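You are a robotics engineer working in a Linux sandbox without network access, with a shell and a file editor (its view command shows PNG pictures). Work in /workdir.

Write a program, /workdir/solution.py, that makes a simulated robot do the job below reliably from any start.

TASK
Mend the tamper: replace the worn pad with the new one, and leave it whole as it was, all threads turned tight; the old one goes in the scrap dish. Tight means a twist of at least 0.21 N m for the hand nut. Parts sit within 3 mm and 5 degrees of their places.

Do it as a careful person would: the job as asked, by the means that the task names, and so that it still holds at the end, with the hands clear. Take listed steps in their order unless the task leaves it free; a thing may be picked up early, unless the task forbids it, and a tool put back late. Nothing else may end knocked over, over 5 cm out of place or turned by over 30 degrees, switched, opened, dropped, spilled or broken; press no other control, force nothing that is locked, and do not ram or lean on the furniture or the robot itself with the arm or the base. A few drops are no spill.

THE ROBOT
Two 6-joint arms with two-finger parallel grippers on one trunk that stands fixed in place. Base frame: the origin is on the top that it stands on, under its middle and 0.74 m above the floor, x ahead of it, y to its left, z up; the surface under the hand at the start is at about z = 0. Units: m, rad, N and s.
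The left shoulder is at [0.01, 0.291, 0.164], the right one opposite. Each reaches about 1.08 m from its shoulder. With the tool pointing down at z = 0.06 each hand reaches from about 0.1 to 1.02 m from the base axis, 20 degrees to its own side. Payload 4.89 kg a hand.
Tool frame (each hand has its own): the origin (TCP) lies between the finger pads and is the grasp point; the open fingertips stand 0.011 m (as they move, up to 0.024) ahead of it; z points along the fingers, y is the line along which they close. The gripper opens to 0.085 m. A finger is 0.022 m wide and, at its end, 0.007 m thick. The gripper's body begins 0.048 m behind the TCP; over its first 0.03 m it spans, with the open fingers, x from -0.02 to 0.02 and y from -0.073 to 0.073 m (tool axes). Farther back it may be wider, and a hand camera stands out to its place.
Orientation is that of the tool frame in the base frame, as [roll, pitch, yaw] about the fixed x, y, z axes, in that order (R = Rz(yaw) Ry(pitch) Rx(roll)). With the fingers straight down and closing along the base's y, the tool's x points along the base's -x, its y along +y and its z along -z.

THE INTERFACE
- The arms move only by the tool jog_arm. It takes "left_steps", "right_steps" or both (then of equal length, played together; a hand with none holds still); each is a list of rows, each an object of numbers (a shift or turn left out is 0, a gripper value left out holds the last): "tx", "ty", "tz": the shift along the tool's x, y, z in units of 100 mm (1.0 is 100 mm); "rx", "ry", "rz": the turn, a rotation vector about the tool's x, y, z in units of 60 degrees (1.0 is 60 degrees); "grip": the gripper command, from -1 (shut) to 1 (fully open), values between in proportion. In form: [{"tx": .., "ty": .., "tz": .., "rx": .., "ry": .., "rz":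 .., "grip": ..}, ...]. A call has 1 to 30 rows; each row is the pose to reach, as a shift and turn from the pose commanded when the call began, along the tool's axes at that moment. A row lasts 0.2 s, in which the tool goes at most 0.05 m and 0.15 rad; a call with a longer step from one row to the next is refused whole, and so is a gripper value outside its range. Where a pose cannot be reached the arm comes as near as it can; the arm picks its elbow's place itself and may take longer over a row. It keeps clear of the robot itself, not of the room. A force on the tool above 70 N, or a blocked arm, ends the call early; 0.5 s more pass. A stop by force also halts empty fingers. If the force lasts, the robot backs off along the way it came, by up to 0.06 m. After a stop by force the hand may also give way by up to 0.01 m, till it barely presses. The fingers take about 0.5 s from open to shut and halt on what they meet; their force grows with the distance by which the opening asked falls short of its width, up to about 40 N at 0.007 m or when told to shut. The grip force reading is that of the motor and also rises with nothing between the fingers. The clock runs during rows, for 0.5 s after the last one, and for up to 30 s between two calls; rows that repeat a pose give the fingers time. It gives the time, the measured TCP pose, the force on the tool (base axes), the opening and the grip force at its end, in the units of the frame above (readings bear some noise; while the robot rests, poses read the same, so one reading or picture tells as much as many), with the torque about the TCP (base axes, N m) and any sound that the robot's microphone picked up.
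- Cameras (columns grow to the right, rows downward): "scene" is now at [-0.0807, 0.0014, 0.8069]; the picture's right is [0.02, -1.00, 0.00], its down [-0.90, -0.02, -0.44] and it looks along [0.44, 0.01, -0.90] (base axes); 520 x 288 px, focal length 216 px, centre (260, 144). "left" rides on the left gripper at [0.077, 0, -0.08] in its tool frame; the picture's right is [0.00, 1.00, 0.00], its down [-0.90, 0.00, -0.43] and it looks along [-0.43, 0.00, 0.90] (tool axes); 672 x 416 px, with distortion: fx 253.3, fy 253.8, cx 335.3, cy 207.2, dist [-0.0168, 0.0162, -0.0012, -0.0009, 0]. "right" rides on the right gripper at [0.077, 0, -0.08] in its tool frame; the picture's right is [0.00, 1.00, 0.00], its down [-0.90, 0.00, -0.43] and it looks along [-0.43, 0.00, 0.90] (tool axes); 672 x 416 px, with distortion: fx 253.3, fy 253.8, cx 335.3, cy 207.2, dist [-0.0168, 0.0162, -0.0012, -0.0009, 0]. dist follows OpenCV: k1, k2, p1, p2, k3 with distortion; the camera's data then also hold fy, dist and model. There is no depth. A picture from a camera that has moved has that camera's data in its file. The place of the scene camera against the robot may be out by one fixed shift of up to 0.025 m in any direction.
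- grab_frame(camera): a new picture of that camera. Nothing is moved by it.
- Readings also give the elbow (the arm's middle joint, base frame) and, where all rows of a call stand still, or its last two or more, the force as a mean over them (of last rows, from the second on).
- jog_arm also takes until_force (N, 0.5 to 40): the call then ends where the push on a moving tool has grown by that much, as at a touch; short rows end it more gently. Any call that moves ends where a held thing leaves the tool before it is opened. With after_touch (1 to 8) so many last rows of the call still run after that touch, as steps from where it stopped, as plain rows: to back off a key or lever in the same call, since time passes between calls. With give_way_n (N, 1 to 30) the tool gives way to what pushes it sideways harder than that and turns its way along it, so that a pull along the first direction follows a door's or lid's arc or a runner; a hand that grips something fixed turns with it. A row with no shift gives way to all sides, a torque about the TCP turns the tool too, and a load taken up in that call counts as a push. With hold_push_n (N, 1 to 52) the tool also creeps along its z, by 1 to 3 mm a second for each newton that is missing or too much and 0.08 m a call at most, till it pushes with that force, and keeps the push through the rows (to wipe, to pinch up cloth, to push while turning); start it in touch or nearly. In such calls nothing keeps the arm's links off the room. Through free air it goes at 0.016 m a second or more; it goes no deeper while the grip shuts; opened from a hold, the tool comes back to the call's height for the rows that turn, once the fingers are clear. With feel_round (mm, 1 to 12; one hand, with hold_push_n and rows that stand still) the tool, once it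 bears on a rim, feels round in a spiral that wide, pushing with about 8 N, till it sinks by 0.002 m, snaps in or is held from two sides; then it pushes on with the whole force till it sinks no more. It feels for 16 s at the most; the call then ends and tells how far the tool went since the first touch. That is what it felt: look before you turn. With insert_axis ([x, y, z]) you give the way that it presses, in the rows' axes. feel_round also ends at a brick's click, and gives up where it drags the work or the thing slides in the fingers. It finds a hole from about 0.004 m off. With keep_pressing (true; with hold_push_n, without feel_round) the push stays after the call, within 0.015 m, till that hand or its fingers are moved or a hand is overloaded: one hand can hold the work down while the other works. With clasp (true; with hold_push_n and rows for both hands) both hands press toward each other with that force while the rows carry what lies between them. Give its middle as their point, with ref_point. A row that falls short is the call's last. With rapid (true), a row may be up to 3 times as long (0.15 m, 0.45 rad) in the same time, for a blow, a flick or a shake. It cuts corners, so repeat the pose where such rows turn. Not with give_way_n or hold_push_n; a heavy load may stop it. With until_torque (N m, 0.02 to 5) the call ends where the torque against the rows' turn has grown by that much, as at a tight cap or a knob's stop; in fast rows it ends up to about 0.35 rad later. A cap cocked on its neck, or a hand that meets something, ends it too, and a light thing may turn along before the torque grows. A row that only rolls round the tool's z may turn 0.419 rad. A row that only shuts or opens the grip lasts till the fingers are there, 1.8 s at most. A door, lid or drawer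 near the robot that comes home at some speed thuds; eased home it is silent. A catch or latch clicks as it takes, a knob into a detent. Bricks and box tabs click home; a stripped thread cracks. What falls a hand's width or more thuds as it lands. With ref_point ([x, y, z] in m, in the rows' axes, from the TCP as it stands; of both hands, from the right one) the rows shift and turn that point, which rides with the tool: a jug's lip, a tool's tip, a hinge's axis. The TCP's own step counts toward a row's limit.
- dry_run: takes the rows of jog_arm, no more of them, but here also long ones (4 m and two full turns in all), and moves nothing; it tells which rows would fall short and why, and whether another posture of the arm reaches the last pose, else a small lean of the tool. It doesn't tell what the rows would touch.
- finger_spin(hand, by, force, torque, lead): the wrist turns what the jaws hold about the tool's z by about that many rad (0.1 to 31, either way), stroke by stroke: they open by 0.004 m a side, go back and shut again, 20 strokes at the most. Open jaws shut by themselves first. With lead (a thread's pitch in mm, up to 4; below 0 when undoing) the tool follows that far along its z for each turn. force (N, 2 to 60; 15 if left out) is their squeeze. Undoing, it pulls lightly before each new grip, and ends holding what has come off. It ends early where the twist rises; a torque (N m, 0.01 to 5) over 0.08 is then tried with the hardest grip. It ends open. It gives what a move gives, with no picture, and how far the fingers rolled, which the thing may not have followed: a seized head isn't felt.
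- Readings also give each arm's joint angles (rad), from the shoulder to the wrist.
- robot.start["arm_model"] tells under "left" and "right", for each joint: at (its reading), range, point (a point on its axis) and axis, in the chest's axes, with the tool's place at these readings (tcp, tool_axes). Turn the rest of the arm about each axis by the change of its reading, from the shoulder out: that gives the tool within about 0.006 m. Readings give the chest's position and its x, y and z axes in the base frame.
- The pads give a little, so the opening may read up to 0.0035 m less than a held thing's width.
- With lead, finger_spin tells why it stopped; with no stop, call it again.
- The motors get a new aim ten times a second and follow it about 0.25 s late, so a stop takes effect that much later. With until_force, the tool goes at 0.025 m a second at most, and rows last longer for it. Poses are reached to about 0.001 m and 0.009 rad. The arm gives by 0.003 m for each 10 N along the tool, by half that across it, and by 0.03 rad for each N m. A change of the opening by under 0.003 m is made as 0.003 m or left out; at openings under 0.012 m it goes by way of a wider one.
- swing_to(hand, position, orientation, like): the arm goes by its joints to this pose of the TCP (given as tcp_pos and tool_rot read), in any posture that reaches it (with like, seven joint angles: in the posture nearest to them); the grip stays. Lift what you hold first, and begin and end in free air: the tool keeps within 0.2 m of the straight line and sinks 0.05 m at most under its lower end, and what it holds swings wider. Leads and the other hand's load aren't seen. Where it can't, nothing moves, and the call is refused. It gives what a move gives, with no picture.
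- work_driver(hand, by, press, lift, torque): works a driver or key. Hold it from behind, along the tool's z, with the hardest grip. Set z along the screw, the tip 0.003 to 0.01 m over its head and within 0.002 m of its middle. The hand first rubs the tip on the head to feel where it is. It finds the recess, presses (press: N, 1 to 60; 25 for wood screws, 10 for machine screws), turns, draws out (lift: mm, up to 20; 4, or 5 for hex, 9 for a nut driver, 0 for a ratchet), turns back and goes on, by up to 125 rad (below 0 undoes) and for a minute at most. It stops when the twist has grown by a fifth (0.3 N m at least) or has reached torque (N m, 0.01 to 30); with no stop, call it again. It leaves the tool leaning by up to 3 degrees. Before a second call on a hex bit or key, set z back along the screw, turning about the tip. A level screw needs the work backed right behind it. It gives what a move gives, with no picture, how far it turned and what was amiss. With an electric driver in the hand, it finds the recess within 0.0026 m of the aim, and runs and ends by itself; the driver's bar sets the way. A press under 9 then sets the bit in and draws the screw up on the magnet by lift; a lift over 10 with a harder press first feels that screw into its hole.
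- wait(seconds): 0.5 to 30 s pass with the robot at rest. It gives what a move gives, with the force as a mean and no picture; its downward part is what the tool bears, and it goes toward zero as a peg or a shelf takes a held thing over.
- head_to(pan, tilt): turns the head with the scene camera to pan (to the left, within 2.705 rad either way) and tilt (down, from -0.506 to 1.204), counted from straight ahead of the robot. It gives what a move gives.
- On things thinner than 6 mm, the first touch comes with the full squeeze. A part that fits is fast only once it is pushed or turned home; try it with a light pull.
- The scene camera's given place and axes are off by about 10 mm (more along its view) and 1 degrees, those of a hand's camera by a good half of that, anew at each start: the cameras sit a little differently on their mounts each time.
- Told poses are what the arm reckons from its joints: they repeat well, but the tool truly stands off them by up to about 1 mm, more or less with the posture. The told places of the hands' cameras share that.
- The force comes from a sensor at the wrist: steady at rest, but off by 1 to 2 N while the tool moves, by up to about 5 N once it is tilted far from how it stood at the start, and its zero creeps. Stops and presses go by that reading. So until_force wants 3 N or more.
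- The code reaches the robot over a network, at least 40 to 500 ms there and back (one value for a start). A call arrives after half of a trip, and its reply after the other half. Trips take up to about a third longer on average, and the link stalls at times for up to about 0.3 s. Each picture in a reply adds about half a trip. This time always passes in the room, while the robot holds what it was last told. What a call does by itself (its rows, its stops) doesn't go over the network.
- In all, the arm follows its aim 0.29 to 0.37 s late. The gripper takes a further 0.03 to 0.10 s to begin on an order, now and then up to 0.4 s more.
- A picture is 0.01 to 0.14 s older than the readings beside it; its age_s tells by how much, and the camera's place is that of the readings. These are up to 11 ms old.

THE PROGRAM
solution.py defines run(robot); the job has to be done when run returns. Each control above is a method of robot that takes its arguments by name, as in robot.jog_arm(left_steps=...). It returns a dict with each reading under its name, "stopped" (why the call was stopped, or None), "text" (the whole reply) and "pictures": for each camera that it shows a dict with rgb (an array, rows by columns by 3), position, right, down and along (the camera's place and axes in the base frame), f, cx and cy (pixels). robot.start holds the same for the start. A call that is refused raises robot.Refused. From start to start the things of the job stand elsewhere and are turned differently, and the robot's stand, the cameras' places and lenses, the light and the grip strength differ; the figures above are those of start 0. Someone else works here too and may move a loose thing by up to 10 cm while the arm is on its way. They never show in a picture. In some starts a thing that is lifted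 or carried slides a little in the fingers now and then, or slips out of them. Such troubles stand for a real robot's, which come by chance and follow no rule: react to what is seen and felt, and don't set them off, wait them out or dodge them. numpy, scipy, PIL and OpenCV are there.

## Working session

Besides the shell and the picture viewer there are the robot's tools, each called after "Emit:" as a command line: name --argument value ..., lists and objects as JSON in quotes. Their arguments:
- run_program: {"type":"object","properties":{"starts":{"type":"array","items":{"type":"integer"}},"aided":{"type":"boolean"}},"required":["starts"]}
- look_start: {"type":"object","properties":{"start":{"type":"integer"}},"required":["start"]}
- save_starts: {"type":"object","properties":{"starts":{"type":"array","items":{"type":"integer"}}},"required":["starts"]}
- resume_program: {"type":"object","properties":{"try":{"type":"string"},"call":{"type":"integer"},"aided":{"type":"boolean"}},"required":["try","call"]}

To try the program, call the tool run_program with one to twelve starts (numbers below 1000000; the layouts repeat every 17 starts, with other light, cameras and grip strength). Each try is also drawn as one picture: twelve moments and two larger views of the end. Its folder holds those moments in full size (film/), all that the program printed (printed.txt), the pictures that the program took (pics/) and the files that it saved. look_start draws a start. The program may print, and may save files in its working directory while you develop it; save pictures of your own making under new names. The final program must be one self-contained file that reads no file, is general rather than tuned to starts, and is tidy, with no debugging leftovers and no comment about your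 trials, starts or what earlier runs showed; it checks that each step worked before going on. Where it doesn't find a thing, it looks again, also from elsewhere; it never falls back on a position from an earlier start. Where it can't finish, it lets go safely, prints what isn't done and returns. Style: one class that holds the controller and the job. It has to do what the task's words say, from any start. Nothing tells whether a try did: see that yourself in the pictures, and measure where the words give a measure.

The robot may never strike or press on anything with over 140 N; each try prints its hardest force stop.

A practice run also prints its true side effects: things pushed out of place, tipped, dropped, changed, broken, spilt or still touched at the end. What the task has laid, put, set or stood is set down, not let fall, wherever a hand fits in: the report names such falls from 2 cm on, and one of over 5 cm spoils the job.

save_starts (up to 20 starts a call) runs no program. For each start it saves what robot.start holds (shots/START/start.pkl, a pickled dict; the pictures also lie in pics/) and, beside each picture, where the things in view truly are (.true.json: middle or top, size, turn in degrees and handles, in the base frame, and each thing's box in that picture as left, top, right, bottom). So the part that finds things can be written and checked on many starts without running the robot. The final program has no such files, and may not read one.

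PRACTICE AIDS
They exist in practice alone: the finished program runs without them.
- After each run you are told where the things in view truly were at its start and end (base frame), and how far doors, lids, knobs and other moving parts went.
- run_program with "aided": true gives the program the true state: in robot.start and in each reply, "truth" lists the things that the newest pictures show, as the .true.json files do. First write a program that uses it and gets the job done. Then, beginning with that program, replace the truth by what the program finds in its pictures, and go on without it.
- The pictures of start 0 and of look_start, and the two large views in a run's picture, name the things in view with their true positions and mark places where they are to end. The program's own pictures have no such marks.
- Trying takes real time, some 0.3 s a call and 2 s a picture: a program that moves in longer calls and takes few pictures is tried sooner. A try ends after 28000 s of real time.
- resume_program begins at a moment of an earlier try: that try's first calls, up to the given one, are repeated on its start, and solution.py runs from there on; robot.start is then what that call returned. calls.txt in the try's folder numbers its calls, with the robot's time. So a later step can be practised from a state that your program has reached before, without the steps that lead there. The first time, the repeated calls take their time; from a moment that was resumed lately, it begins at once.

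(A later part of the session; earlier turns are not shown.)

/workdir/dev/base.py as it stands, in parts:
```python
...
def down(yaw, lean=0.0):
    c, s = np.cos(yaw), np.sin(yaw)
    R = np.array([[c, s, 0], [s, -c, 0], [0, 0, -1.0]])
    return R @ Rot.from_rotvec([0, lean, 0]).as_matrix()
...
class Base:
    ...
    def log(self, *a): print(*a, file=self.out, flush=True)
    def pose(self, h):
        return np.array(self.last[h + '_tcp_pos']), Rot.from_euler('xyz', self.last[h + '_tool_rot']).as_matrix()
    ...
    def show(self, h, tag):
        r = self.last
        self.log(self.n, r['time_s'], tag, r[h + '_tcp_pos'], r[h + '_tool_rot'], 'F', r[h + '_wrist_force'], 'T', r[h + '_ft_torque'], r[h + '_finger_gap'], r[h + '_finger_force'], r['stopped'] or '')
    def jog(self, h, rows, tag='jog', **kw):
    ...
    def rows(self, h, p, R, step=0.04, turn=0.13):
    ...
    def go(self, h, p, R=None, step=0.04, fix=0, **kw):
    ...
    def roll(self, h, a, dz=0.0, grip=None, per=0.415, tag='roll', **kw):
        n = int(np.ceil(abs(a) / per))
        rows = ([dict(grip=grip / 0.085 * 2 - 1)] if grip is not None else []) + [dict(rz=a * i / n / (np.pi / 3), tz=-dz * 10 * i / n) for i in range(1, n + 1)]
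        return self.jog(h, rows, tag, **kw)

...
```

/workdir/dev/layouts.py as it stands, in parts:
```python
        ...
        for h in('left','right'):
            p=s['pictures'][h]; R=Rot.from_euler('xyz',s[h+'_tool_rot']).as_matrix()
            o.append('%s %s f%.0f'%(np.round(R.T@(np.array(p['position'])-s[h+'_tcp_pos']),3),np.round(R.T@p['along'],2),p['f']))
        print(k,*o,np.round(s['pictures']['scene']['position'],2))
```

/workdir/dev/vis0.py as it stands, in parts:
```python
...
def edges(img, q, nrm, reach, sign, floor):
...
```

View /workdir/v/m.png

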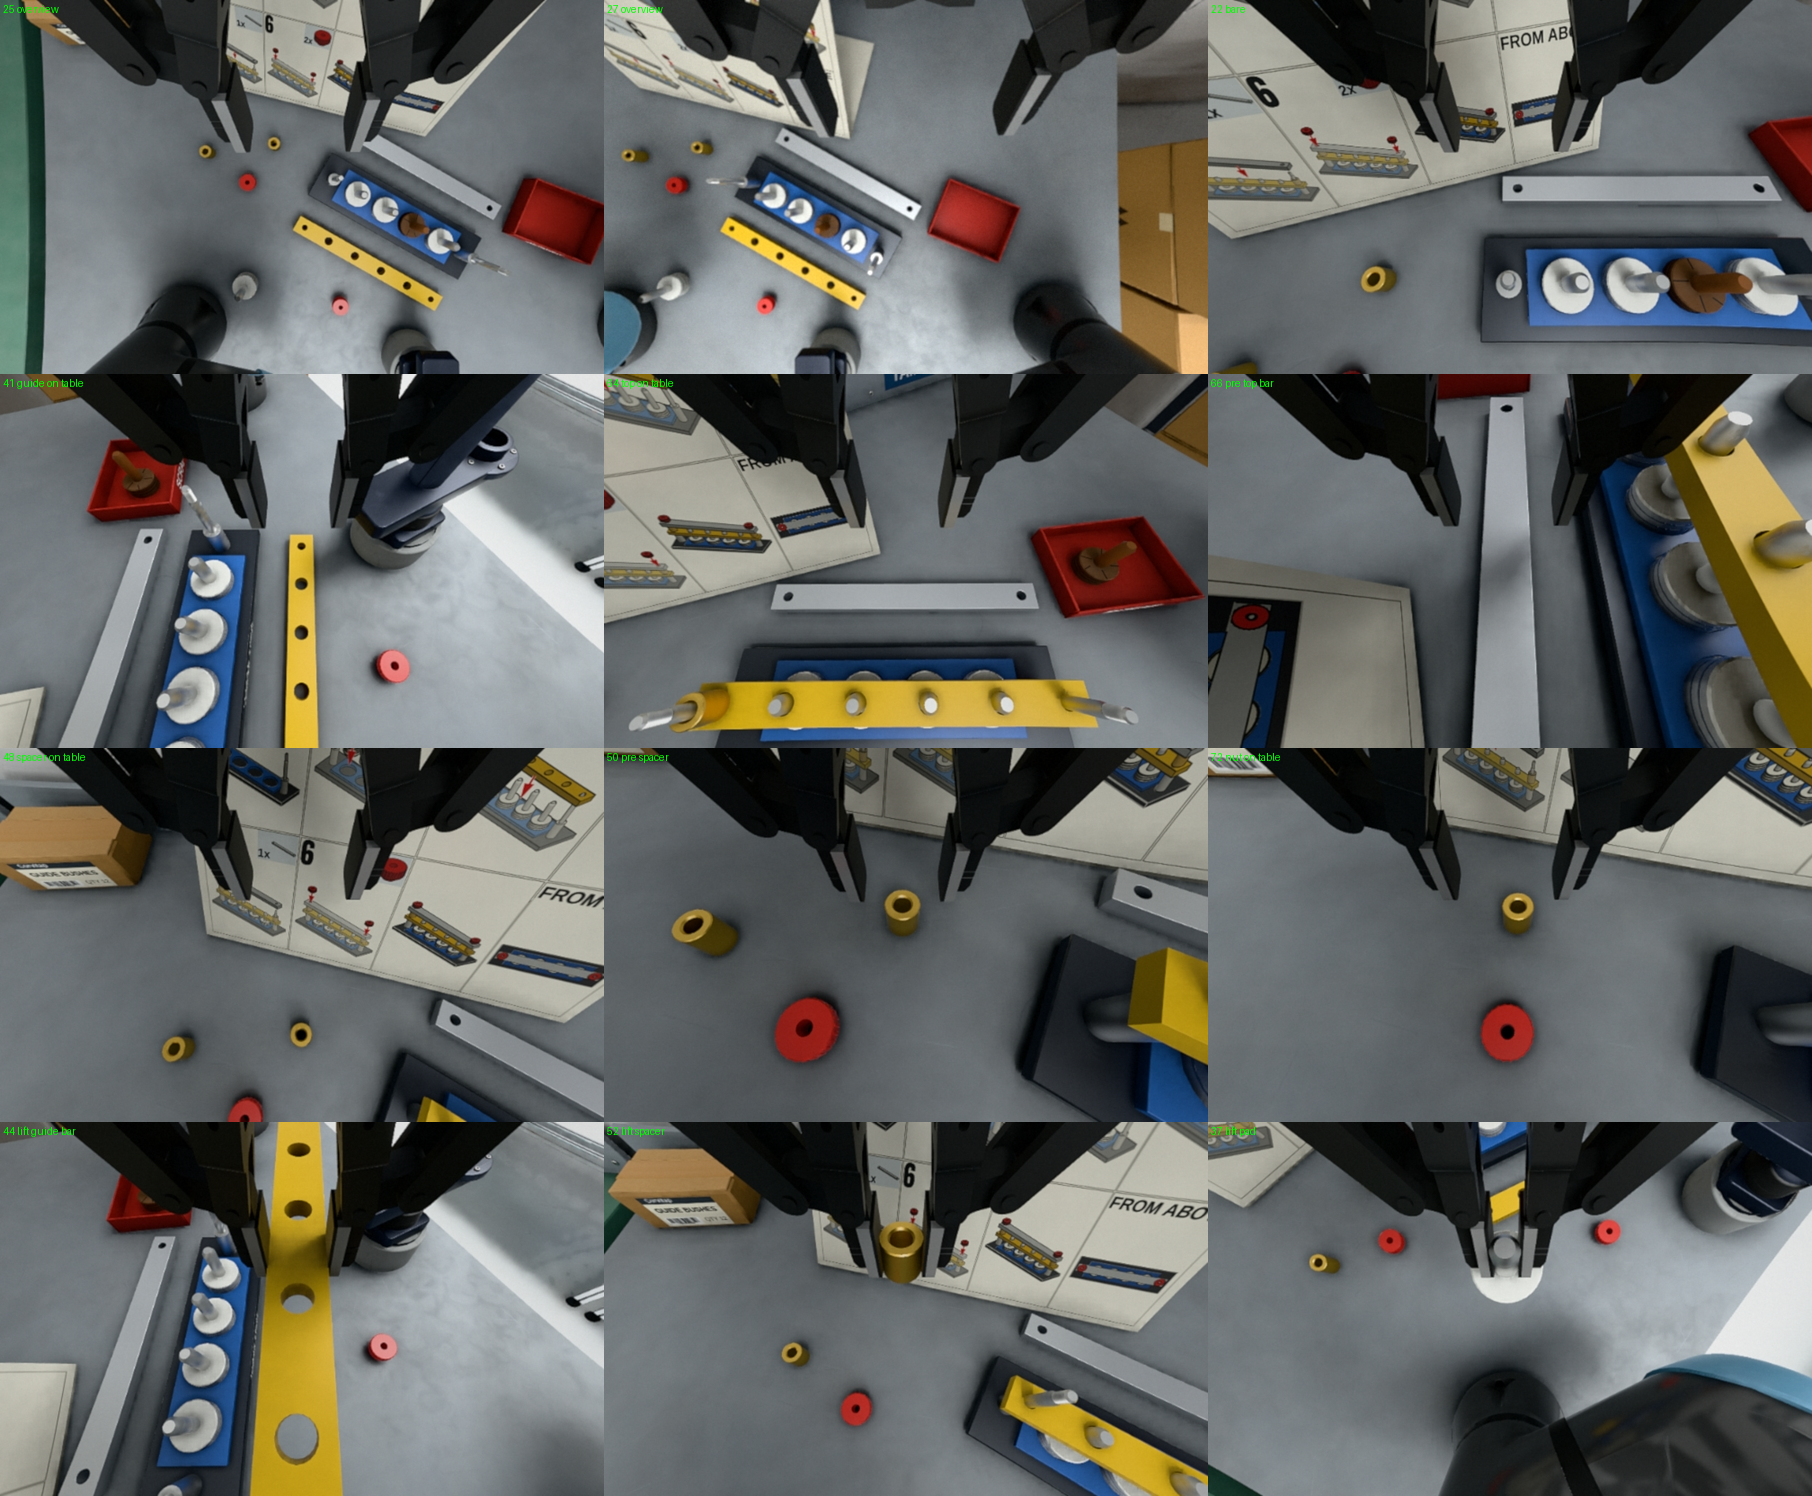

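```bash
cd /workdir; cat dev/base.py | sed '/^c = np.array/,$d' > solution.py; cat >> solution.py <<'E'

def path(b, h, poses):
    p0, R0 = b.pose(h)
    return [dict(zip(('tx','ty','tz','rx','ry','rz'), map(float, np.r_[R0.T @ (np.asarray(p) - p0) * 10, Rot.from_matrix(R0.T @ R).as_rotvec() / (np.pi / 3)]))) for p, R in poses]

def run(robot):
    b = Base(robot)
    key = round(robot.start['left_joint angles'][0], 2)
    def dry(h, poses, tag):
        try: t = robot.dry_run(**{h + '_steps': path(b, h, poses)})['text']
        except robot.Refused as e: t = 'REFUSED %s' % e
        b.log(tag, '|', t.replace('\n', ' '))
    nut = np.array([0.201, 0.291, 0.128])
    if key == 0.08:
        b.go('right', [0.5, -0.5, 0.42], down(np.pi)); b.go('left', [0.35, 0.2, 0.3], down(np.pi))
        for r in (0.19, 0.21, 0.23, 0.25, 0.27):
            p = np.array([0.06 + r * 0.738, 0.42 - r * 0.675, 0.128])
            for a in np.arange(-2.5, 2.6, 0.5):
                R = down(np.pi + a)
                dry('left', [(np.array([0.35, 0.2, 0.2]), R), (p + 0.06 * Z, R), (p, R)], 'own r %.2f a %.1f' % (r, a))
        return
    parks = {0.13: [(0.40, 0.287, 0.6), (0.40, 0.36, 0.6), (0.45, 0.42, 0.55)], -0.22: [(0.36, 0.21, 0.66), (0.5, 0.287, 0.55), (0.5, 0.5, 0.42)]}[key]
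    b.go('right', [0.35, -0.1, 0.3], down(np.pi))
    for park in parks:
        b.go('left', park, down(np.pi)); b.log(b.last['left_joint angles'], b.last['left_elbow'])
        for a in np.arange(-2.0, 3.1, 0.5):
            R = down(np.pi + a)
            dry('right', [(np.array([0.35, -0.1, 0.2]), down(np.pi + a / 2)), (np.array([0.33, 0.1, 0.2]), R), (nut + 0.06 * Z, R), (nut, R)], 'cross %s a %.1f' % (park, a))
E
python3 -c "import ast;ast.parse(open('solution.py').read())"
```

```text
(no output)
```

Emit:
run_program --starts '[3,7,12]'

```text
start 3: the program ran to its end; ended at 11 s after 57 calls; force stops 0; side effects: none; picture: runs/010_start3/film.png
truly, at the start (base frame, m): setting plate middle [0.406, 0.088, 0.059], turned -91.0 degrees; pad middle [0.408, 0.172, 0.046], turned -91.0 degrees; pad middle [0.407, 0.116, 0.046], turned -91.0 degrees; pad middle [0.27, 0.17, 0.031], turned -134.0 degrees; pad middle [0.404, 0.004, 0.046], turned -91.0 degrees; guide bar middle [0.406, 0.088, 0.058], turned -91.0 degrees; top bar middle [0.406, 0.088, 0.095], turned -91.0 degrees; hand nut middle [0.409, 0.223, 0.11], turned -91.0 degrees; hand nut middle [0.403, -0.047, 0.11], turned -91.0 degrees; worn pad middle [0.406, 0.06, 0.046], turned -91.0 degrees; scrap dish top [0.265, -0.095, 0.004], turned -107.0 degrees; tamper leaflet middle [0.66, 0.188, 0.133], turned -92.0 degrees; scrap dish middle [0.265, -0.095, 0.013], turned -107.0 degrees
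truly, at the end (base frame, m): setting plate middle [0.406, 0.088, 0.059], turned -91.0 degrees; pad middle [0.408, 0.172, 0.046], turned -91.0 degrees; pad middle [0.407, 0.116, 0.046], turned -91.0 degrees; pad middle [0.27, 0.17, 0.031], turned -134.0 degrees; pad middle [0.404, 0.004, 0.046], turned -91.0 degrees; guide bar middle [0.406, 0.088, 0.058], turned -91.0 degrees; top bar middle [0.406, 0.088, 0.095], turned -91.0 degrees; spacer middle [0.403, -0.047, 0.076], turned -91.0 degrees; hand nut middle [0.409, 0.223, 0.11], turned -91.0 degrees; hand nut middle [0.403, -0.047, 0.11], turned -91.0 degrees; worn pad middle [0.406, 0.06, 0.046], turned -91.0 degrees; scrap dish top [0.265, -0.095, 0.004], turned -107.0 degrees; tamper leaflet middle [0.66, 0.188, 0.133], turned -92.0 degrees; scrap dish middle [0.265, -0.095, 0.013], turned -107.0 degrees

start 7: the program ran to its end; ended at 17 s after 37 calls; force stops 0; side effects: none; picture: runs/010_start7/film.png
truly, at the start (base frame, m): setting plate middle [0.278, 0.042, 0.059], turned -126.0 degrees; pad middle [0.328, 0.11, 0.046], turned -126.0 degrees; pad middle [0.295, 0.064, 0.046], turned -126.0 degrees; pad middle [0.222, 0.291, 0.031], turned -103.0 degrees; pad middle [0.228, -0.026, 0.046], turned -126.0 degrees; guide bar middle [0.278, 0.042, 0.058], turned -126.0 degrees; top bar middle [0.278, 0.042, 0.095], turned -126.0 degrees; hand nut middle [0.358, 0.151, 0.11], turned -126.0 degrees; hand nut middle [0.198, -0.067, 0.11], turned -126.0 degrees; worn pad middle [0.262, 0.019, 0.046], turned -126.0 degrees; scrap dish top [0.243, -0.215, 0.004], turned -77.0 degrees; tamper leaflet middle [0.579, -0.03, 0.133], turned -73.0 degrees; scrap dish middle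 [0.243, -0.215, 0.013], turned -77.0 degrees
truly, at the end (base frame, m): setting plate middle [0.278, 0.042, 0.059], turned -126.0 degrees; pad middle [0.328, 0.11, 0.046], turned -126.0 degrees; pad middle [0.295, 0.064, 0.046], turned -126.0 degrees; pad middle [0.222, 0.291, 0.031], turned -103.0 degrees; pad middle [0.228, -0.026, 0.046], turned -126.0 degrees; guide bar middle [0.278, 0.042, 0.058], turned -126.0 degrees; top bar middle [0.278, 0.042, 0.095], turned -126.0 degrees; hand nut middle [0.358, 0.151, 0.11], turned -126.0 degrees; hand nut middle [0.198, -0.067, 0.11], turned -126.0 degrees; worn pad middle [0.262, 0.019, 0.046], turned -126.0 degrees; scrap dish top [0.243, -0.215, 0.004], turned -77.0 degrees; tamper leaflet middle [0.579, -0.03, 0.133], turned -73.0 degrees; scrap dish middle [0.243, -0.215, 0.013], turned -77.0 degrees

start 12: the program ran to its end; ended at 14 s after 37 calls; force stops 0; side effects: none; picture: runs/010_start12/film.png
truly, at the start (base frame, m): setting plate middle [0.402, 0.114, 0.059], turned -73.0 degrees; pad middle [0.378, 0.195, 0.046], turned -73.0 degrees; pad middle [0.394, 0.141, 0.046], turned -73.0 degrees; pad middle [0.426, 0.034, 0.046], turned -73.0 degrees; guide bar middle [0.402, 0.114, 0.058], turned -73.0 degrees; top bar middle [0.402, 0.114, 0.095], turned -73.0 degrees; spacer middle [0.441, -0.015, 0.076], turned -73.0 degrees; hand nut middle [0.364, 0.244, 0.11], turned -73.0 degrees; hand nut middle [0.441, -0.015, 0.11], turned -73.0 degrees; worn pad middle [0.41, 0.087, 0.046], turned -73.0 degrees; scrap dish top [0.217, 0.155, 0.004], turned 92.0 degrees; tamper leaflet middle [0.624, 0.203, 0.133], turned -87.0 degrees; guide bushes carton middle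 [0.695, 0.62, 0.03], turned -86.0 degrees
truly, at the end (base frame, m): setting plate middle [0.402, 0.114, 0.059], turned -73.0 degrees; pad middle [0.378, 0.195, 0.046], turned -73.0 degrees; pad middle [0.394, 0.141, 0.046], turned -73.0 degrees; pad middle [0.426, 0.034, 0.046], turned -73.0 degrees; guide bar middle [0.402, 0.114, 0.058], turned -73.0 degrees; top bar middle [0.402, 0.114, 0.095], turned -73.0 degrees; spacer middle [0.364, 0.244, 0.076], turned -73.0 degrees; spacer middle [0.441, -0.015, 0.076], turned -73.0 degrees; hand nut middle [0.364, 0.244, 0.11], turned -73.0 degrees; hand nut middle [0.441, -0.015, 0.11], turned -73.0 degrees; worn pad middle [0.41, 0.087, 0.046], turned -73.0 degrees; scrap dish top [0.217, 0.155, 0.004], turned 92.0 degrees; scrap dish middle [0.217, 0.155, 0.013], turned 92.0 degrees
```

```bash
cd /workdir; python3 - <<'E'
import re,collections
for k in (3,7,12):
    kinds={}; rows=collections.OrderedDict()
    for l in open(f'runs/010_start{k}/log.txt'):
        if '|' not in l:
            if l.startswith('['): print(l.strip())
            continue
        tag,t=l.split('|'); t=t.strip(); g=re.sub(r'[-\d.]+','#',t)
        if g not in kinds: kinds[g]=chr(65+len(kinds)); print(kinds[g],t[:420])
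        rows.setdefault(tag.split(' a ')[0],[]).append(kinds[g])
    for r,v in rows.items(): print(r,' '.join(v))
E
```

```text
A every row is in reach
B left hand would fall short: row 3 (row 3: the arm would meet the robot's body; short by 0.058 m and 0.0 rad; no clear posture reaches the last pose from here; it does with the tool turned by [0.105, 0.244, 0.0] rad about the base axes)
C left hand would fall short: row 2, 3 (row 2: the arm would meet the robot's body; short by 0.006 m and 0.0 rad; no clear posture reaches the last pose from here; it does with the tool turned by [0.175, 0.192, 0.0] rad about the base axes)
own r 0.19 A B C B B B B B C C A
own r 0.21 A A B A A A A A B A A
own r 0.23 A A A A A A A A A A A
own r 0.25 A A A A A A A A A A A
own r 0.27 A A A A A A A A A A A
[-0.005, -0.138, 0.0, 0.995, 0.86, 1.569, -0.005] [0.0022, 0.4131, 0.585]
A right hand would fall short: row 3, 4 (row 3: joint 6 at its end (1 is at the shoulder); short by 0.094 m and 0.017 rad; no clear posture reaches the last pose from here; it does with the tool turned by [0.227, 0.471, 0.0] rad about the base axes)
B right hand would fall short: row 3, 4 (row 3: the arm would meet the other arm; short by 0.007 m and 0.0 rad; no clear posture reaches the last pose from here; it does with the tool turned by [-0.035, 0.524, 0.0] rad about the base axes)
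C right hand would fall short: row 4 (row 4: the arm would meet the other arm; short by 0.048 m and 0.0 rad; no clear posture reaches the last pose from here; it does with the tool turned by [-0.14, 0.227, 0.0] rad about the base axes)
D every row is in reach
[-0.225, -0.178, 0.0, 1.026, 0.846, 1.567, -0.227] [-0.0119, 0.3961, 0.5821]
E right hand would fall short: row 3, 4 (row 3: joint 6 at its end (1 is at the shoulder); short by 0.094 m and 0.017 rad; no clear posture reaches the last pose from here)
F right hand would fall short: row 3, 4 (row 3: the arm would meet the other arm; short by 0.053 m and 0.0 rad; no clear posture reaches the last pose from here)
[-0.347, -0.152, 0.0, 1.159, 1.005, 1.578, -0.347] [0.0019, 0.3921, 0.584]
cross (0.4, 0.287, 0.6) A B C C C C C B B D D
cross (0.4, 0.36, 0.6) E F F C B B F F F F C
cross (0.45, 0.42, 0.55) E F F F F F F F F F B
[0.239, 0.009, 0.0, 0.639, 0.651, 1.574, 0.239] [0.062, 0.4119, 0.5892]
A right hand would fall short: row 3, 4 (row 3: joint 6 at its end (1 is at the shoulder); short by 0.093 m and 0.017 rad; no clear posture reaches the last pose from here; it does with the tool turned by [0.087, -0.244, 0.0] rad about the base axes)
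B every row is in reach
[-0.003, 0.01, 0.0, 1.018, 1.023, 1.569, -0.003] [0.064, 0.413, 0.5889]
C right hand would fall short: row 3, 4 (row 3: the arm would meet the other arm; short by 0.022 m and 0.0 rad; no clear posture reaches the last pose from here; it does with the tool turned by [-0.035, 0.524, 0.0] rad about the base axes)
D right hand would fall short: row 4 (row 4: the arm would meet the other arm; short by 0.034 m and 0.0 rad; no clear posture reaches the last pose from here; it does with the tool turned by [-0.227, 0.122, 0.0] rad about the base axes)
[-0.487, -0.133, 0.0, 1.504, 1.367, 1.569, -0.487] [0.013, 0.387, 0.5852]
E right hand would fall short: row 3, 4 (row 3: joint 6 at its end (1 is at the shoulder); short by 0.093 m and 0.017 rad; no clear posture reaches the last pose from here)
F right hand would fall short: row 3, 4 (row 3: the arm would meet the other arm; short by 0.084 m and 0.0 rad; no clear posture reaches the last pose from here)
cross (0.36, 0.21, 0.66) A B B B B B B B B B B
cross (0.5, 0.287, 0.55) A C C D C D D C C B B
cross (0.5, 0.5, 0.42) E F F F F F F F F F F
```

```bash
cd /workdir
mkdir -p src; cat > src/a_head.py <<'E'
"""Mend the tamper: take it apart, swap the worn pad for the new one, and build it up again.

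Every thing is modelled by a few boxes and cylinders. The models are fitted to the outlines in the
hand cameras' pictures, and the arm's ways are planned round them. Poses are 4 x 4 matrices in the
base frame; units are m, rad, N and N m.
"""
from itertools import product
from types import SimpleNamespace as Record

import cv2
import numpy as np
from numpy.linalg import inv, norm
from scipy.optimize import least_squares
from scipy.spatial.distance import cdist
from scipy.spatial.transform import Rotation

PI = np.pi
UP = np.array([0.0, 0.0, 1.0])
SIDE = {'left': 1, 'right': -1}
X, Y, Z, ROLL, PITCH, YAW = range(6)

# Mixes of red, green and blue in which a thing stands out from the grey table.
RED = np.array([0.5, -1.0, 0.5])
YELLOW = np.array([0.0, 1.0, -1.0])
BLUE = np.array([-0.6, 0.0, 0.6])
LIGHT = np.array([0.33, 0.33, 0.33])
PAPER = np.array([0.5, 0.5, -0.5])

# The table, seen from above, as cells.
CELL = 0.004
PLAN = np.stack(np.meshgrid(np.arange(-0.1, 0.86, CELL), np.arange(-0.6, 0.72, CELL), indexing='ij'), -1)

STUDS = (-0.135, 0.135)
SEATS = (-0.084, -0.028, 0.028, 0.084)
STUD_TOP = 0.118
THREAD_PITCH = 0.00125


def frame(x=0.0, y=0.0, z=0.0, roll=0.0, pitch=0.0, yaw=0.0):
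    pose = np.eye(4)
    pose[:3, :3] = Rotation.from_euler('xyz', [roll, pitch, yaw]).as_matrix()
    pose[:3, 3] = x, y, z
    return pose


def carry(pose, points):
    """Points given in a pose's own frame, in the frame that the pose (or each of many) is given in."""
    return points @ np.swapaxes(pose[..., :3, :3], -1, -2) + pose[..., None, :3, 3]


def heading_of(pose):
    return np.arctan2(pose[1, 0], pose[0, 0])


def box(length, width, bottom, top, colour=None, at=np.eye(4)):
    half = np.array([length, width, top - bottom]) / 2
    return Record(pose=at @ frame(z=(bottom + top) / 2), half=half, round=False, colour=colour,
                  corners=half * list(product((-1, 1), repeat=3)))


def drum(diameter, bottom, top, colour=None, at=np.eye(4)):
    half = np.array([diameter, diameter, top - bottom]) / 2
    rims = [(np.cos(a), np.sin(a), end) for a in np.arange(48) * PI / 24 for end in (-1, 1)]
    return Record(pose=at @ frame(z=(bottom + top) / 2), half=half, round=True, colour=colour, corners=half * rims)


def holes(diameter, height, colour, places=(0.0,)):
    return [drum(diameter, height, height, -colour, frame(x)) for x in places]


def thing(name, solids, rests=(np.eye(4),), round=False, width=None, pinch=None):
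    """A model. It can lie in any of its rests, is gripped across its width at the height pinch."""
    return Record(name=name, solids=solids, rests=rests, round=round, width=width, pinch=pinch,
                  pose=None, home=None, mounted=False)


def plate_model():
    solids = [box(0.32, 0.09, 0, 0.012, -LIGHT), box(0.224, 0.06, 0.012, 0.015, BLUE)]
    for x in STUDS:
        solids += [drum(0.02, 0.012, 0.052, at=frame(x)), drum(0.009, 0.052, STUD_TOP, at=frame(x))]
    return thing('tamper', solids)


def nut_model():
    solids = [drum(0.0297, 0.0067, 0.017, RED), drum(0.016, 0, 0.0067), *holes(0.0078, 0.017, RED)]
    rests = np.eye(4), frame(z=0.017, pitch=PI), frame(-0.0118, z=0.015, pitch=PI / 2)
    return thing('hand nut', solids, rests, True, 0.03, 0.0133)


def spacer_model():
    solids = [drum(0.022, 0, 0.024, YELLOW), *holes(0.013, 0.024, LIGHT)]
    return thing('spacer', solids, (np.eye(4), frame(-0.012, z=0.011, pitch=PI / 2)), True, 0.022, 0.015)


def pad_model(name, colour):
    solids = [drum(0.044, 0, 0.016, colour), drum(0.014, 0.016, 0.061)]
    return thing(name, solids, (np.eye(4), frame(-0.008, z=0.026, pitch=1.92)), True, 0.014, 0.042)


def top_bar_model():
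    solids = [box(0.304, 0.03, 0.0139, 0.014, LIGHT), box(0.304, 0.03, 0, 0.014), *holes(0.0115, 0.014, LIGHT, STUDS)]
    return thing('top bar', solids, width=0.03, pinch=0.0133)


def guide_bar_model():
    solids = [box(0.304, 0.03, 0, 0.012, YELLOW), *holes(0.011, 0.012, YELLOW, STUDS),
              *holes(0.015, 0.012, YELLOW, SEATS)]
    return thing('guide bar', solids, width=0.03, pinch=0.0128)


def dish_model():
    return thing('scrap dish', [box(0.14, 0.11, 0, 0.026, RED)])


def leaflet_model():
    return thing('leaflet', [box(0.42, 0.002, 0, 0.282, PAPER, frame(y=0.0965 * side, roll=0.349 * side))
                             for side in (-1, 1)])


def distance(points, things):
    """How far each point is from the nearest of the things, 0.15 m at most; below 0 inside of one."""
    flat = points.reshape(-1, 3)
    low, high = flat.min(0), flat.max(0)
    nearest = np.full(len(flat), 0.15)
    for item in things:
        for solid in item.solids:
            pose = item.pose @ solid.pose
            middle = pose[:3, 3]
            if solid.half[2] == 0 or norm(middle - middle.clip(low, high)) > norm(solid.half) + 0.15:
                continue
            x, y, z = np.abs(pose[:3, :3].T @ (flat - middle).T)
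            if solid.round:
                out = np.array([np.hypot(x, y) - solid.half[0], z - solid.half[2]])
            else:
                out = np.array([x, y, z]) - solid.half[:, None]
            nearest = np.minimum(nearest, norm(out.clip(0), axis=0) + out.max(0).clip(None, 0))
    return nearest.reshape(points.shape[:-1])


def gripper_balls(gap):
    """The gripper with its camera as balls (x, y, z, radius) in the tool frame."""
    tip = 0.024 - 0.013 * (gap / 0.085) ** 2.2
    balls = [(0, 0, z, 0.04) for z in (-0.095, -0.135, -0.175)] + [(0.078, 0, -0.1, 0.032), (0.05, 0, -0.125, 0.03)]
    for side in (-1, 1):
        balls += [(x, side * (gap / 2 + 0.004), tip - z, 0.0055)
                  for x in (-0.0065, 0, 0.0065) for z in np.arange(0.0045, 0.04, 0.007)]
        balls += [(0, side * (gap / 2 + 0.016), tip - 0.046, 0.017), (0, side * (gap / 3 + 0.026), tip - 0.068, 0.021),
                  (0, side * 0.036, -0.08, 0.024)]
    return np.array(balls)


def load_balls(part):
    """A part as balls (x, y, z, radius) in its own frame."""
    balls = []
    for solid in part.solids:
        radius = solid.half[1]
        ends = np.diag(solid.half - radius)[solid.half.argmax()]
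        if solid.half[2] > 0.001:
            for share in np.linspace(-1, 1, 1 + int(np.ceil(2 * norm(ends) / radius))):
                balls.append([*solid.pose[:3, 3] + share * ends, radius])
    return np.array(balls)


def project(view, points, mount=np.eye(4)):
    """The pixels at which a view shows points; mount is a trial change of the camera's seat."""
    local = carry(inv(view.camera @ mount), points)
    depth = np.where(local[..., 2] > 0.005, local[..., 2], np.nan)
    x, y = local[..., 0] / depth, local[..., 1] / depth
    k1, k2, p1, p2, k3 = view.dist
    r2 = x * x + y * y
    radial = 1 + r2 * (k1 + r2 * (k2 + r2 * k3))
    bent = np.stack([x * radial + 2 * p1 * x * y + p2 * (r2 + 2 * x * x),
                     y * radial + 2 * p2 * x * y + p1 * (r2 + 2 * y * y)], -1)
    return bent * view.focal + view.centre


def colours_at(view, pixels):
    """The colours at a table of pixels; not a number outside of the picture."""
    where = np.nan_to_num(pixels, nan=-9).clip(-9, 9999).astype(np.float32)
    return cv2.remap(view.rgb, where, None, cv2.INTER_LINEAR, borderValue=(np.nan,) * 3)


def from_above(view, height):
    """The view as a plan of the table, true for all that lies at this height."""
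    return colours_at(view, project(view, np.dstack([PLAN, np.full(PLAN.shape[:2], height)])))


def walk_round(corners, flat, count):
    """Evenly spread points on the outline that corners have when they are seen at the places flat.

    Also gives, for each point, one just ahead of it.
    """
    hull = cv2.convexHull(flat.astype(np.float32), returnPoints=False).ravel()
    hull = np.append(hull, hull[0])
    run = np.append(0, norm(np.diff(np.arctan(flat[hull]), axis=0), axis=1).cumsum())
    count = count or int(np.clip(run[-1] / 0.008, 16, 160))
    stations = (np.arange(count) + 0.5) * run[-1] / count
    return [np.stack([np.interp(stations + lead, run, axis) for axis in corners[hull].T], -1)
            for lead in (0, run[-1] * 1e-4)]


def outward(points, ahead):
    step = ahead[:, :2] - points[:, :2]
    return step[:, ::-1] * (1, -1) / norm(step, axis=1, keepdims=True)


def find_edges(view, colour, pixels, normals, reach):
    """How far along each normal the colour falls off most steeply; not a number where it does not."""
    steps = np.arange(-reach - 1, reach + 1.01, 0.25)
    profile = colours_at(view, pixels[:, None] + steps[:, None] * normals[:, None]) @ colour
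    fall = np.nan_to_num(profile[:, :-6] - profile[:, 6:])
    fall = (fall[:, :-2] + fall[:, 1:-1] + fall[:, 2:]) / 3
    best = fall.argmax(1)
    inner = best.clip(1, fall.shape[1] - 2)
    before, peak, after = (fall[np.arange(len(fall)), inner + shift] for shift in (-1, 0, 1))
    offset = steps[inner + 4] + 0.125 * (before - after) / np.minimum(before - 2 * peak + after, -1e-9)
    return np.where((best == inner) & (peak > 0.06), offset, np.nan)


def likely_poses(things, view, turns, count):
    """Shifts and turns on the table that lay the things' outlines on colour steps in the view, best first."""
    score = np.zeros((len(turns), *PLAN.shape[:2]), np.float32)
    for item in things:
        for solid in item.solids:
            if solid.colour is None or solid.half[2] == 0:
                continue
            corners = carry(item.pose @ solid.pose, solid.corners)
            low, high = corners[:, 2].min(), corners[:, 2].max()
            if high - low > 0.1:
                corners, high = corners[corners[:, 2] < low + 0.01], low
            inside, foot, top = ((from_above(view, z) @ solid.colour).astype(np.float32)
                                 for z in ((low + high) / 2, low, high))
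            outside = np.fmin(foot, top)
            points, ahead = walk_round(corners, corners[:, :2], 12 if solid.round else 28)
            probes = points[:, None, :2] + outward(points, ahead)[:, None] * [[-0.005], [0.006]]
            for sheet, turn in zip(score, turns):
                for near, far in np.rint(-probes @ frame(yaw=turn)[:2, :2].T / CELL).astype(int):
                    sheet += np.fmax(np.roll(inside, near, (0, 1)) - np.roll(outside, far, (0, 1)), 0).clip(0, 0.2)
    best = cv2.GaussianBlur(score.max(0), (3, 3), 0.6)
    for _ in range(count):
        cell = np.unravel_index(best.argmax(), best.shape)
        best[norm(PLAN - PLAN[cell], axis=-1) < 0.03] = 0
        yield frame(*PLAN[cell], yaw=turns[score[:, cell[0], cell[1]].argmax()])
E
cat > src/b_vision.py <<'E'

    # Seeing

    def look(self):
        """A view from the working hand's camera, with its colours set against those of the table."""
        picture = self.robot.grab_frame(camera=self.hand)['pictures'][self.hand]
        rgb = np.asarray(picture['rgb'], np.float32)
        if self.hand not in self.grey:
            level = rgb.mean(2)
            self.grey[self.hand] = np.median(rgb[(level > 40) & (level < 200) & (np.ptp(rgb, axis=2) < 0.3 * level)], 0)
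        told = self.camera_pose(picture)
        return Record(rgb=rgb / self.grey[self.hand], camera=told @ self.mount[self.hand],
                      tool=told @ self.camera_to_tool[self.hand], gap=self.read('finger_gap'),
                      focal=(picture['f'], picture.get('fy', picture['f'])), centre=(picture['cx'], picture['cy']),
                      dist=picture.get('dist', np.zeros(5)))

    @staticmethod
    def camera_pose(picture):
        pose = frame(*picture['position'])
        axes = np.array([picture['right'], picture['down'], picture['along']]).T
        pose[:3, :3] = Rotation.from_matrix(axes).as_matrix()
        return pose

    def in_sight(self, view, points):
        """Which of the points lie in the picture, hidden neither by the gripper nor by a known thing."""
        pixels = project(view, points)
        seen = ((pixels > 4) & (pixels < np.array(view.rgb.shape[1::-1]) - 5)).all(1)
        rays = view.camera[:3, 3] - points
        lengths = norm(rays, axis=1, keepdims=True)
        rays /= lengths
        balls = gripper_balls(view.gap)
        balls = balls[balls[:, 0] < 0.04]
        offsets = carry(view.tool, balls[:, :3]) - points[:, None]
        along = np.einsum('pbi,pi->pb', offsets, rays).clip(0, lengths)
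        seen &= (norm(offsets - along[..., None] * rays[:, None], axis=2) > balls[:, 3] + 0.001).all(1)
        if seen.any():
            way = points[seen, None] + (lengths[seen] * np.geomspace(0.012, 0.9, 48))[..., None] * rays[seen, None]
            seen[seen] = distance(way, self.known()).min(1) > -0.0004
        return seen

    def trace(self, things, view, reach):
        """The things' outline points in sight, and the pixel and normal of the edge found within reach of each."""
        traced = [np.zeros((0, 7))]
        for item in things:
            for solid in item.solids:
                corners = carry(item.pose @ solid.pose, solid.corners)
                local = carry(inv(view.camera), corners)
                if solid.colour is None or local[:, 2].min() < 0.01:
                    continue
                points, ahead = walk_round(corners, local[:, :2] / local[:, 2:], None)
                pixels = project(view, points)
                normals = outward(pixels, project(view, ahead))
                span = np.ceil(np.clip(reach * view.focal[0] / local[:, 2].mean(), 2, 30))
                offsets = find_edges(view, solid.colour, pixels, normals, span)
                traced.append(np.hstack([points, pixels + offsets[:, None] * normals, normals]))
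        traced = np.vstack(traced)
        return traced[self.in_sight(view, traced[:, :3])]

    def fit(self, things, views, slack, free=(X, Y, YAW), axes=None, calibrate=False):
        """Move the things as one, freely in the given ways of the axes, till their outlines meet the views' edges.

        With calibrate, the camera's seat on the hand is fitted too. Gives the share of the outlines that was met.
        """
        free = [*free, *range(6, 12)] if calibrate else list(free)
        axes = frame(*things[0].pose[:3, 3]) if axes is None else axes
        scale = np.array([1, 1, 1, 20, 20, 20, 1, 1, 1, 2, 2, 2])[free] * 0.01

        def changes(values):
            full = np.zeros(12)
            full[free] = values * scale
            return axes @ frame(*full[:6]) @ inv(axes), frame(*full[6:])

        def misses(values):
            move, mount = changes(values)
            return np.concatenate([((project(view, carry(move, t[:, :3]), mount) - t[:, 3:5]) * t[:, 5:]).sum(1)
                                   for view, t in zip(views, traces)] + [values])

        for reach in slack * np.array([1, 0.6, 0.3, 0.1, 0]):
            traces = [t[np.isfinite(t[:, 3])] for t in (self.trace(things, view, reach) for view in views)]
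            solution = least_squares(misses, np.zeros(len(free)), loss='cauchy', f_scale=0.5 + 150 * reach, max_nfev=12)
            move, mount = changes(solution.x)
            for item in things:
                item.pose = move @ item.pose
            if calibrate:
                self.mount[self.hand] = self.mount[self.hand] @ mount
                for view in views:
                    view.camera = view.camera @ mount
        return self.agreement(things, views)

    def agreement(self, things, views):
        """The share of the things' outlines in sight that lies on edges; low where little of them is in sight."""
        met = []
        for view in views:
            t = self.trace(things, view, 0)
            met += list(norm(project(view, t[:, :3]) - t[:, 3:5], axis=1) < 1.1)
        return sum(met) / (len(met) + 4)
E
cat > dev/vt.py <<'E'
"""offline vision test bench"""
import sys,pickle,time,numpy as np,cv2
from PIL import Image
src=open('/workdir/src/a_head.py').read()+'''
class V:
    def __init__(self):
        self.grey={}; self.mount={h:np.eye(4) for h in SIDE}; self.camera_to_tool={}; self.things=[]; self.robot=self
    def known(self): return [t for t in self.things if t.pose is not None]
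    def read(self,k): return self.s['read'][self.hand+'_'+k]
    def grab_frame(self,camera): return dict(pictures={camera:self.s})
    def view(self,s):
        self.s=s; self.hand=s['cam']
        if self.hand not in self.camera_to_tool:
            self.camera_to_tool[self.hand]=inv(self.camera_pose(s))@frame(*self.read('tcp_pos'),*self.read('tool_rot'))
        return self.look()
'''+open('/workdir/src/b_vision.py').read()
exec(src)
def truthpose(t,z=None): return frame(t['centre'][0],t['centre'][1],t['foot_top_z'][0] if z is None else z,yaw=np.radians(t['yaw']))
def draw(v,V_,things,balls=False,k=2):
    im=np.ascontiguousarray(cv2.resize((v.rgb*115).clip(0,255).astype(np.uint8),None,fx=k,fy=k,interpolation=cv2.INTER_CUBIC))
    t=V_.trace(things,v,0); p=project(v,t[:,:3]); ok=norm(p-t[:,3:5],axis=1)<1.1
    for q,o in zip(p,ok): cv2.circle(im,tuple(np.rint(((q+.5)*k-.5)*16).astype(int)),12,(0,255,0) if o else (255,0,255),-1,cv2.LINE_AA,4)
    if balls:
        B=gripper_balls(v.gap)
        for b in B[B[:,0]<.04]:
            c=carry(v.tool,b[None,:3])[0]; d=c-v.camera[:3,3]; e1=np.cross(d,[.3,.5,.8]); e1/=norm(e1); e2=np.cross(d,e1); e2/=norm(e2)
            r=b[3]/np.sqrt(max(1-(b[3]/norm(d))**2,.05)); a=np.linspace(0,2*PI,40)[:,None]
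            q=project(v,c+r*(np.cos(a)*e1+np.sin(a)*e2)); q=q[np.isfinite(q).all(1)].clip(-3000,3000)
            if len(q): cv2.polylines(im,[np.rint(q*k).astype(np.int32)],False,(0,255,255),1)
    return im[::-1,::-1]
def sheet(ims,cols,out='/workdir/v/m.png',scale=1):
    h,w=max(i.shape[0] for i in ims),max(i.shape[1] for i in ims); W=np.zeros((h*((len(ims)+cols-1)//cols),w*cols,3),np.uint8)
    for n,i in enumerate(ims): W[n//cols*h:n//cols*h+i.shape[0],n%cols*w:n%cols*w+i.shape[1]]=i
    if scale!=1: W=cv2.resize(W,None,fx=scale,fy=scale,interpolation=cv2.INTER_AREA)
    Image.fromarray(W).save(out)
def assembly(V_,pose):
    P=plate_model(); P.pose=pose; T=[P]
    for m,x,z in [(nut_model,u,.102) for u in STUDS]+[(top_bar_model,0,.088),(guide_bar_model,0,.052)]+[(spacer_model,u,.064) for u in STUDS]+[(lambda:pad_model('pad',LIGHT),u,.015) for u in SEATS]:
        t=m(); t.home=frame(x,0,z); t.pose=pose@t.home; T.append(t)
    V_.things=T; return T
E
cat > dev/t2.py <<'E'
exec(open('/workdir/dev/vt.py').read())
L=pickle.load(open('/workdir/dev/layouts.pkl','rb'))
for k in (1,2,3,5,6,7,8,9,10,12,13,15):
    S=pickle.load(open(f'/workdir/runs/009_start{k}/shots.pkl','rb'))
    for h in ('right','left'):
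        v=V(); ss=[s for s in S if s['cam']==h and s['tag'] in('overview','cal')]
        views=[v.view(s) for s in ss]
        tr=[t for s in ss for t in s['truth'] if t['name']=='setting plate'][0]
        T=assembly(v,np.eye(4)); t0=time.time()
        P=next(likely_poses(T[:3],views[0],np.arange(60)*PI/60,1)); t1=time.time()
        e0=P[:2,3]-tr['centre'][:2]
        T=assembly(v,P)
        def fit(*a,**kw):
            for t in T[3:]: t.keep,t.solids=t.solids,[Record(**{**vars(s),'colour':None}) for s in t.solids]
            q=v.fit(T,*a,**kw)
            for t in T[3:]: t.solids=t.keep
            return q
        q0=fit(views[1:5],.025,calibrate=True)
        q=fit(views[1:],.008,calibrate=True); t2=time.time()
        M=v.mount[h]
        print(k,h,'spot err',np.round(e0*1000),'mount',np.round(M[:3,3]*1000,1),np.round(np.degrees(Rotation.from_matrix(M[:3,:3]).as_rotvec()),2),'q %.2f %.2f'%(q0,q),'err',np.round((T[0].pose[:2,3]-tr['centre'][:2])*1000,1),'%.2f'%((np.degrees(heading_of(T[0].pose))-tr['yaw']+90)%180-90),'t %.1f %.1f'%(t1-t0,t2-t1),flush=True)
E
python3 dev/t2.py
```

```text
1 right spot err [  1. -10.] mount [19.7 -0.6 -3. ] [-0.67 -5.56 12.95] q 0.55 0.46 err [ 0.2 -0.2] -13.37 t 0.6 1.4
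1 left spot err [  5. -14.] mount [37.6  4.4 18. ] [ -0.63 -11.59  23.5 ] q 0.54 0.34 err [-0.8 -0.2] -26.21 t 0.5 1.3
2 right spot err [-6.  1.] mount [16.7 12.2  9.7] [ 0.43 -5.5  10.14] q 0.52 0.32 err [ 1.5 -1.1] -10.75 t 0.5 1.3
2 left spot err [-6.  1.] mount [24.3  7.  14.1] [-0.17 -8.17 16.02] q 0.51 0.37 err [-0.7  0.4] -18.36 t 0.5 1.3
3 right spot err [10. -4.] mount [32.  -1.2  6.5] [-0.41 -8.81 18.7 ] q 0.56 0.32 err [0.6 0.5] -21.21 t 0.5 1.2
3 left spot err [6. 0.] mount [-16.7   8.1   2.4] [  1.38   6.67 -14.27] q 0.45 0.29 err [0.  1.2] 14.79 t 0.5 1.3
5 right spot err [6. 0.] mount [  6.2 -10.    6.4] [-0.91 -3.35  9.39] q 0.51 0.33 err [ 1.2 -0.3] -7.73 t 0.5 1.3
5 left spot err [ 2. 12.] mount [24.3  8.7 14.4] [  0.77 -14.6   33.88] q 0.55 0.30 err [1.4 1. ] -37.25 t 0.5 1.3
6 right spot err [-9. -1.] mount [26.8 10.1 22.4] [ 1.1  -6.21  9.27] q 0.57 0.39 err [ 0.2 -1.3] -11.12 t 0.5 1.3
6 left spot err [15. -5.] mount [ 28.4 -10.6  -0.9] [-0.83 -6.89 16.03] q 0.61 0.38 err [ 0.5 -1.2] -17.77 t 0.5 1.3
7 right spot err [6. 2.] mount [13.1 -9.2 -1.5] [-0.67 -5.46 12.32] q 0.57 0.33 err [0.1 0.3] -13.16 t 0.5 1.4
7 left spot err [ 2. -2.] mount [  4.7 -10.4   8.4] [-0.94 -2.69  6.24] q 0.63 0.44 err [-0.6  0.2] -6.54 t 0.5 1.3
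8 right spot err [2. 6.] mount [ 0.7 -7.8 10.9] [-0.69  0.19 -1.67] q 0.60 0.43 err [-0.7 -0.4] 1.75 t 0.5 1.3
8 left spot err [-2. -2.] mount [41.9 22.8 23.5] [  1.31 -18.02  39.12] q 0.61 0.37 err [ 0.2 -0.9] -42.55 t 0.5 1.3
9 right spot err [ -5. -12.] mount [22.2 14.  17.8] [ 1.66 -2.36  1.98] q 0.62 0.39 err [ 0.2 -1.3] -2.50 t 0.5 1.3
9 left spot err [11.  8.] mount [-22.1 -19.5 -11.9] [-2.83  4.84 -8.58] q 0.68 0.42 err [ 0.9 -0.1] 10.32 t 0.5 1.3
10 right spot err [ 7. -6.] mount [16.9 -1.5  1.3] [ 0.63 -4.46  9.03] q 0.57 0.33 err [-1.2 -1.2] -9.87 t 0.5 1.3
10 left spot err [3. 2.] mount [ 16.6  -4.8 -10.2] [-0.91 -6.05 13.76] q 0.53 0.35 err [ 0.3 -0.4] -14.18 t 0.5 1.4
12 right spot err [-2.  2.] mount [-18.4  -3.7  10.1] [ -0.88   6.39 -12.43] q 0.56 0.44 err [1.5 1.1] 14.98 t 0.5 1.4
12 left spot err [-6. -2.] mount [-11.9  -3.7   0.2] [-1.51  3.99 -6.29] q 0.51 0.29 err [0.4 1.3] 6.88 t 0.5 1.3
13 right spot err [3. 5.] mount [14.1 -3.5 -0.5] [-1.04 -6.1  11.93] q 0.50 0.28 err [-0.2 -0.2] -14.20 t 0.5 1.2
13 left spot err [3. 1.] mount [11.5 -0.1 -6.7] [-0.58 -1.72  0.28] q 0.55 0.41 err [-0.6  0.4] -2.51 t 0.5 1.3
15 right spot err [ -3. -14.] mount [13.3 -3.1  1.3] [-0.91 -2.19  6.37] q 0.63 0.43 err [-1.1 -1.2] -7.03 t 0.5 1.3
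15 left spot err [-7.  2.] mount [-21.6  10.8   1.3] [  0.08   7.45 -15.77] q 0.63 0.40 err [-0.6 -0. ] 16.86 t 0.5 1.3
```

```bash
cd /workdir
cat > dev/t3.py <<'E'
exec(open('/workdir/dev/vt.py').read())
S=pickle.load(open('/workdir/runs/009_start3/shots.pkl','rb')); h='left'
v=V(); ss=[s for s in S if s['cam']==h and s['tag'] in('overview','cal')]
views=[v.view(s) for s in ss]
T=assembly(v,np.eye(4)); P=next(likely_poses(T[:3],views[0],np.arange(60)*PI/60,1)); T=assembly(v,P)
for t in T[3:]:
    for s in t.solids: s.colour=None
T[0].solids[0].colour=None;T[0].solids[1].colour=None
print(v.fit(T,views[:5],.025,calibrate=True), v.fit(T,views,.008,calibrate=True))
M=v.mount[h]; print(np.round(M[:3,3]*1000,1),np.round(np.degrees(Rotation.from_matrix(M[:3,:3]).as_rotvec()),2),T[0].pose[:2,3],np.degrees(heading_of(T[0].pose)))
T[0].solids=plate_model().solids
sheet([draw(views[i],v,T,True) for i in (1,2,5,6)],2,scale=.72)
E
python3 dev/t3.py
```

```text
0.9404990403071017 0.7087179487179487
[ 0.5 -2.9 -1.7] [ 0.01  0.46 -0.22] [0.40616449 0.08929926] 89.01486588764321
```

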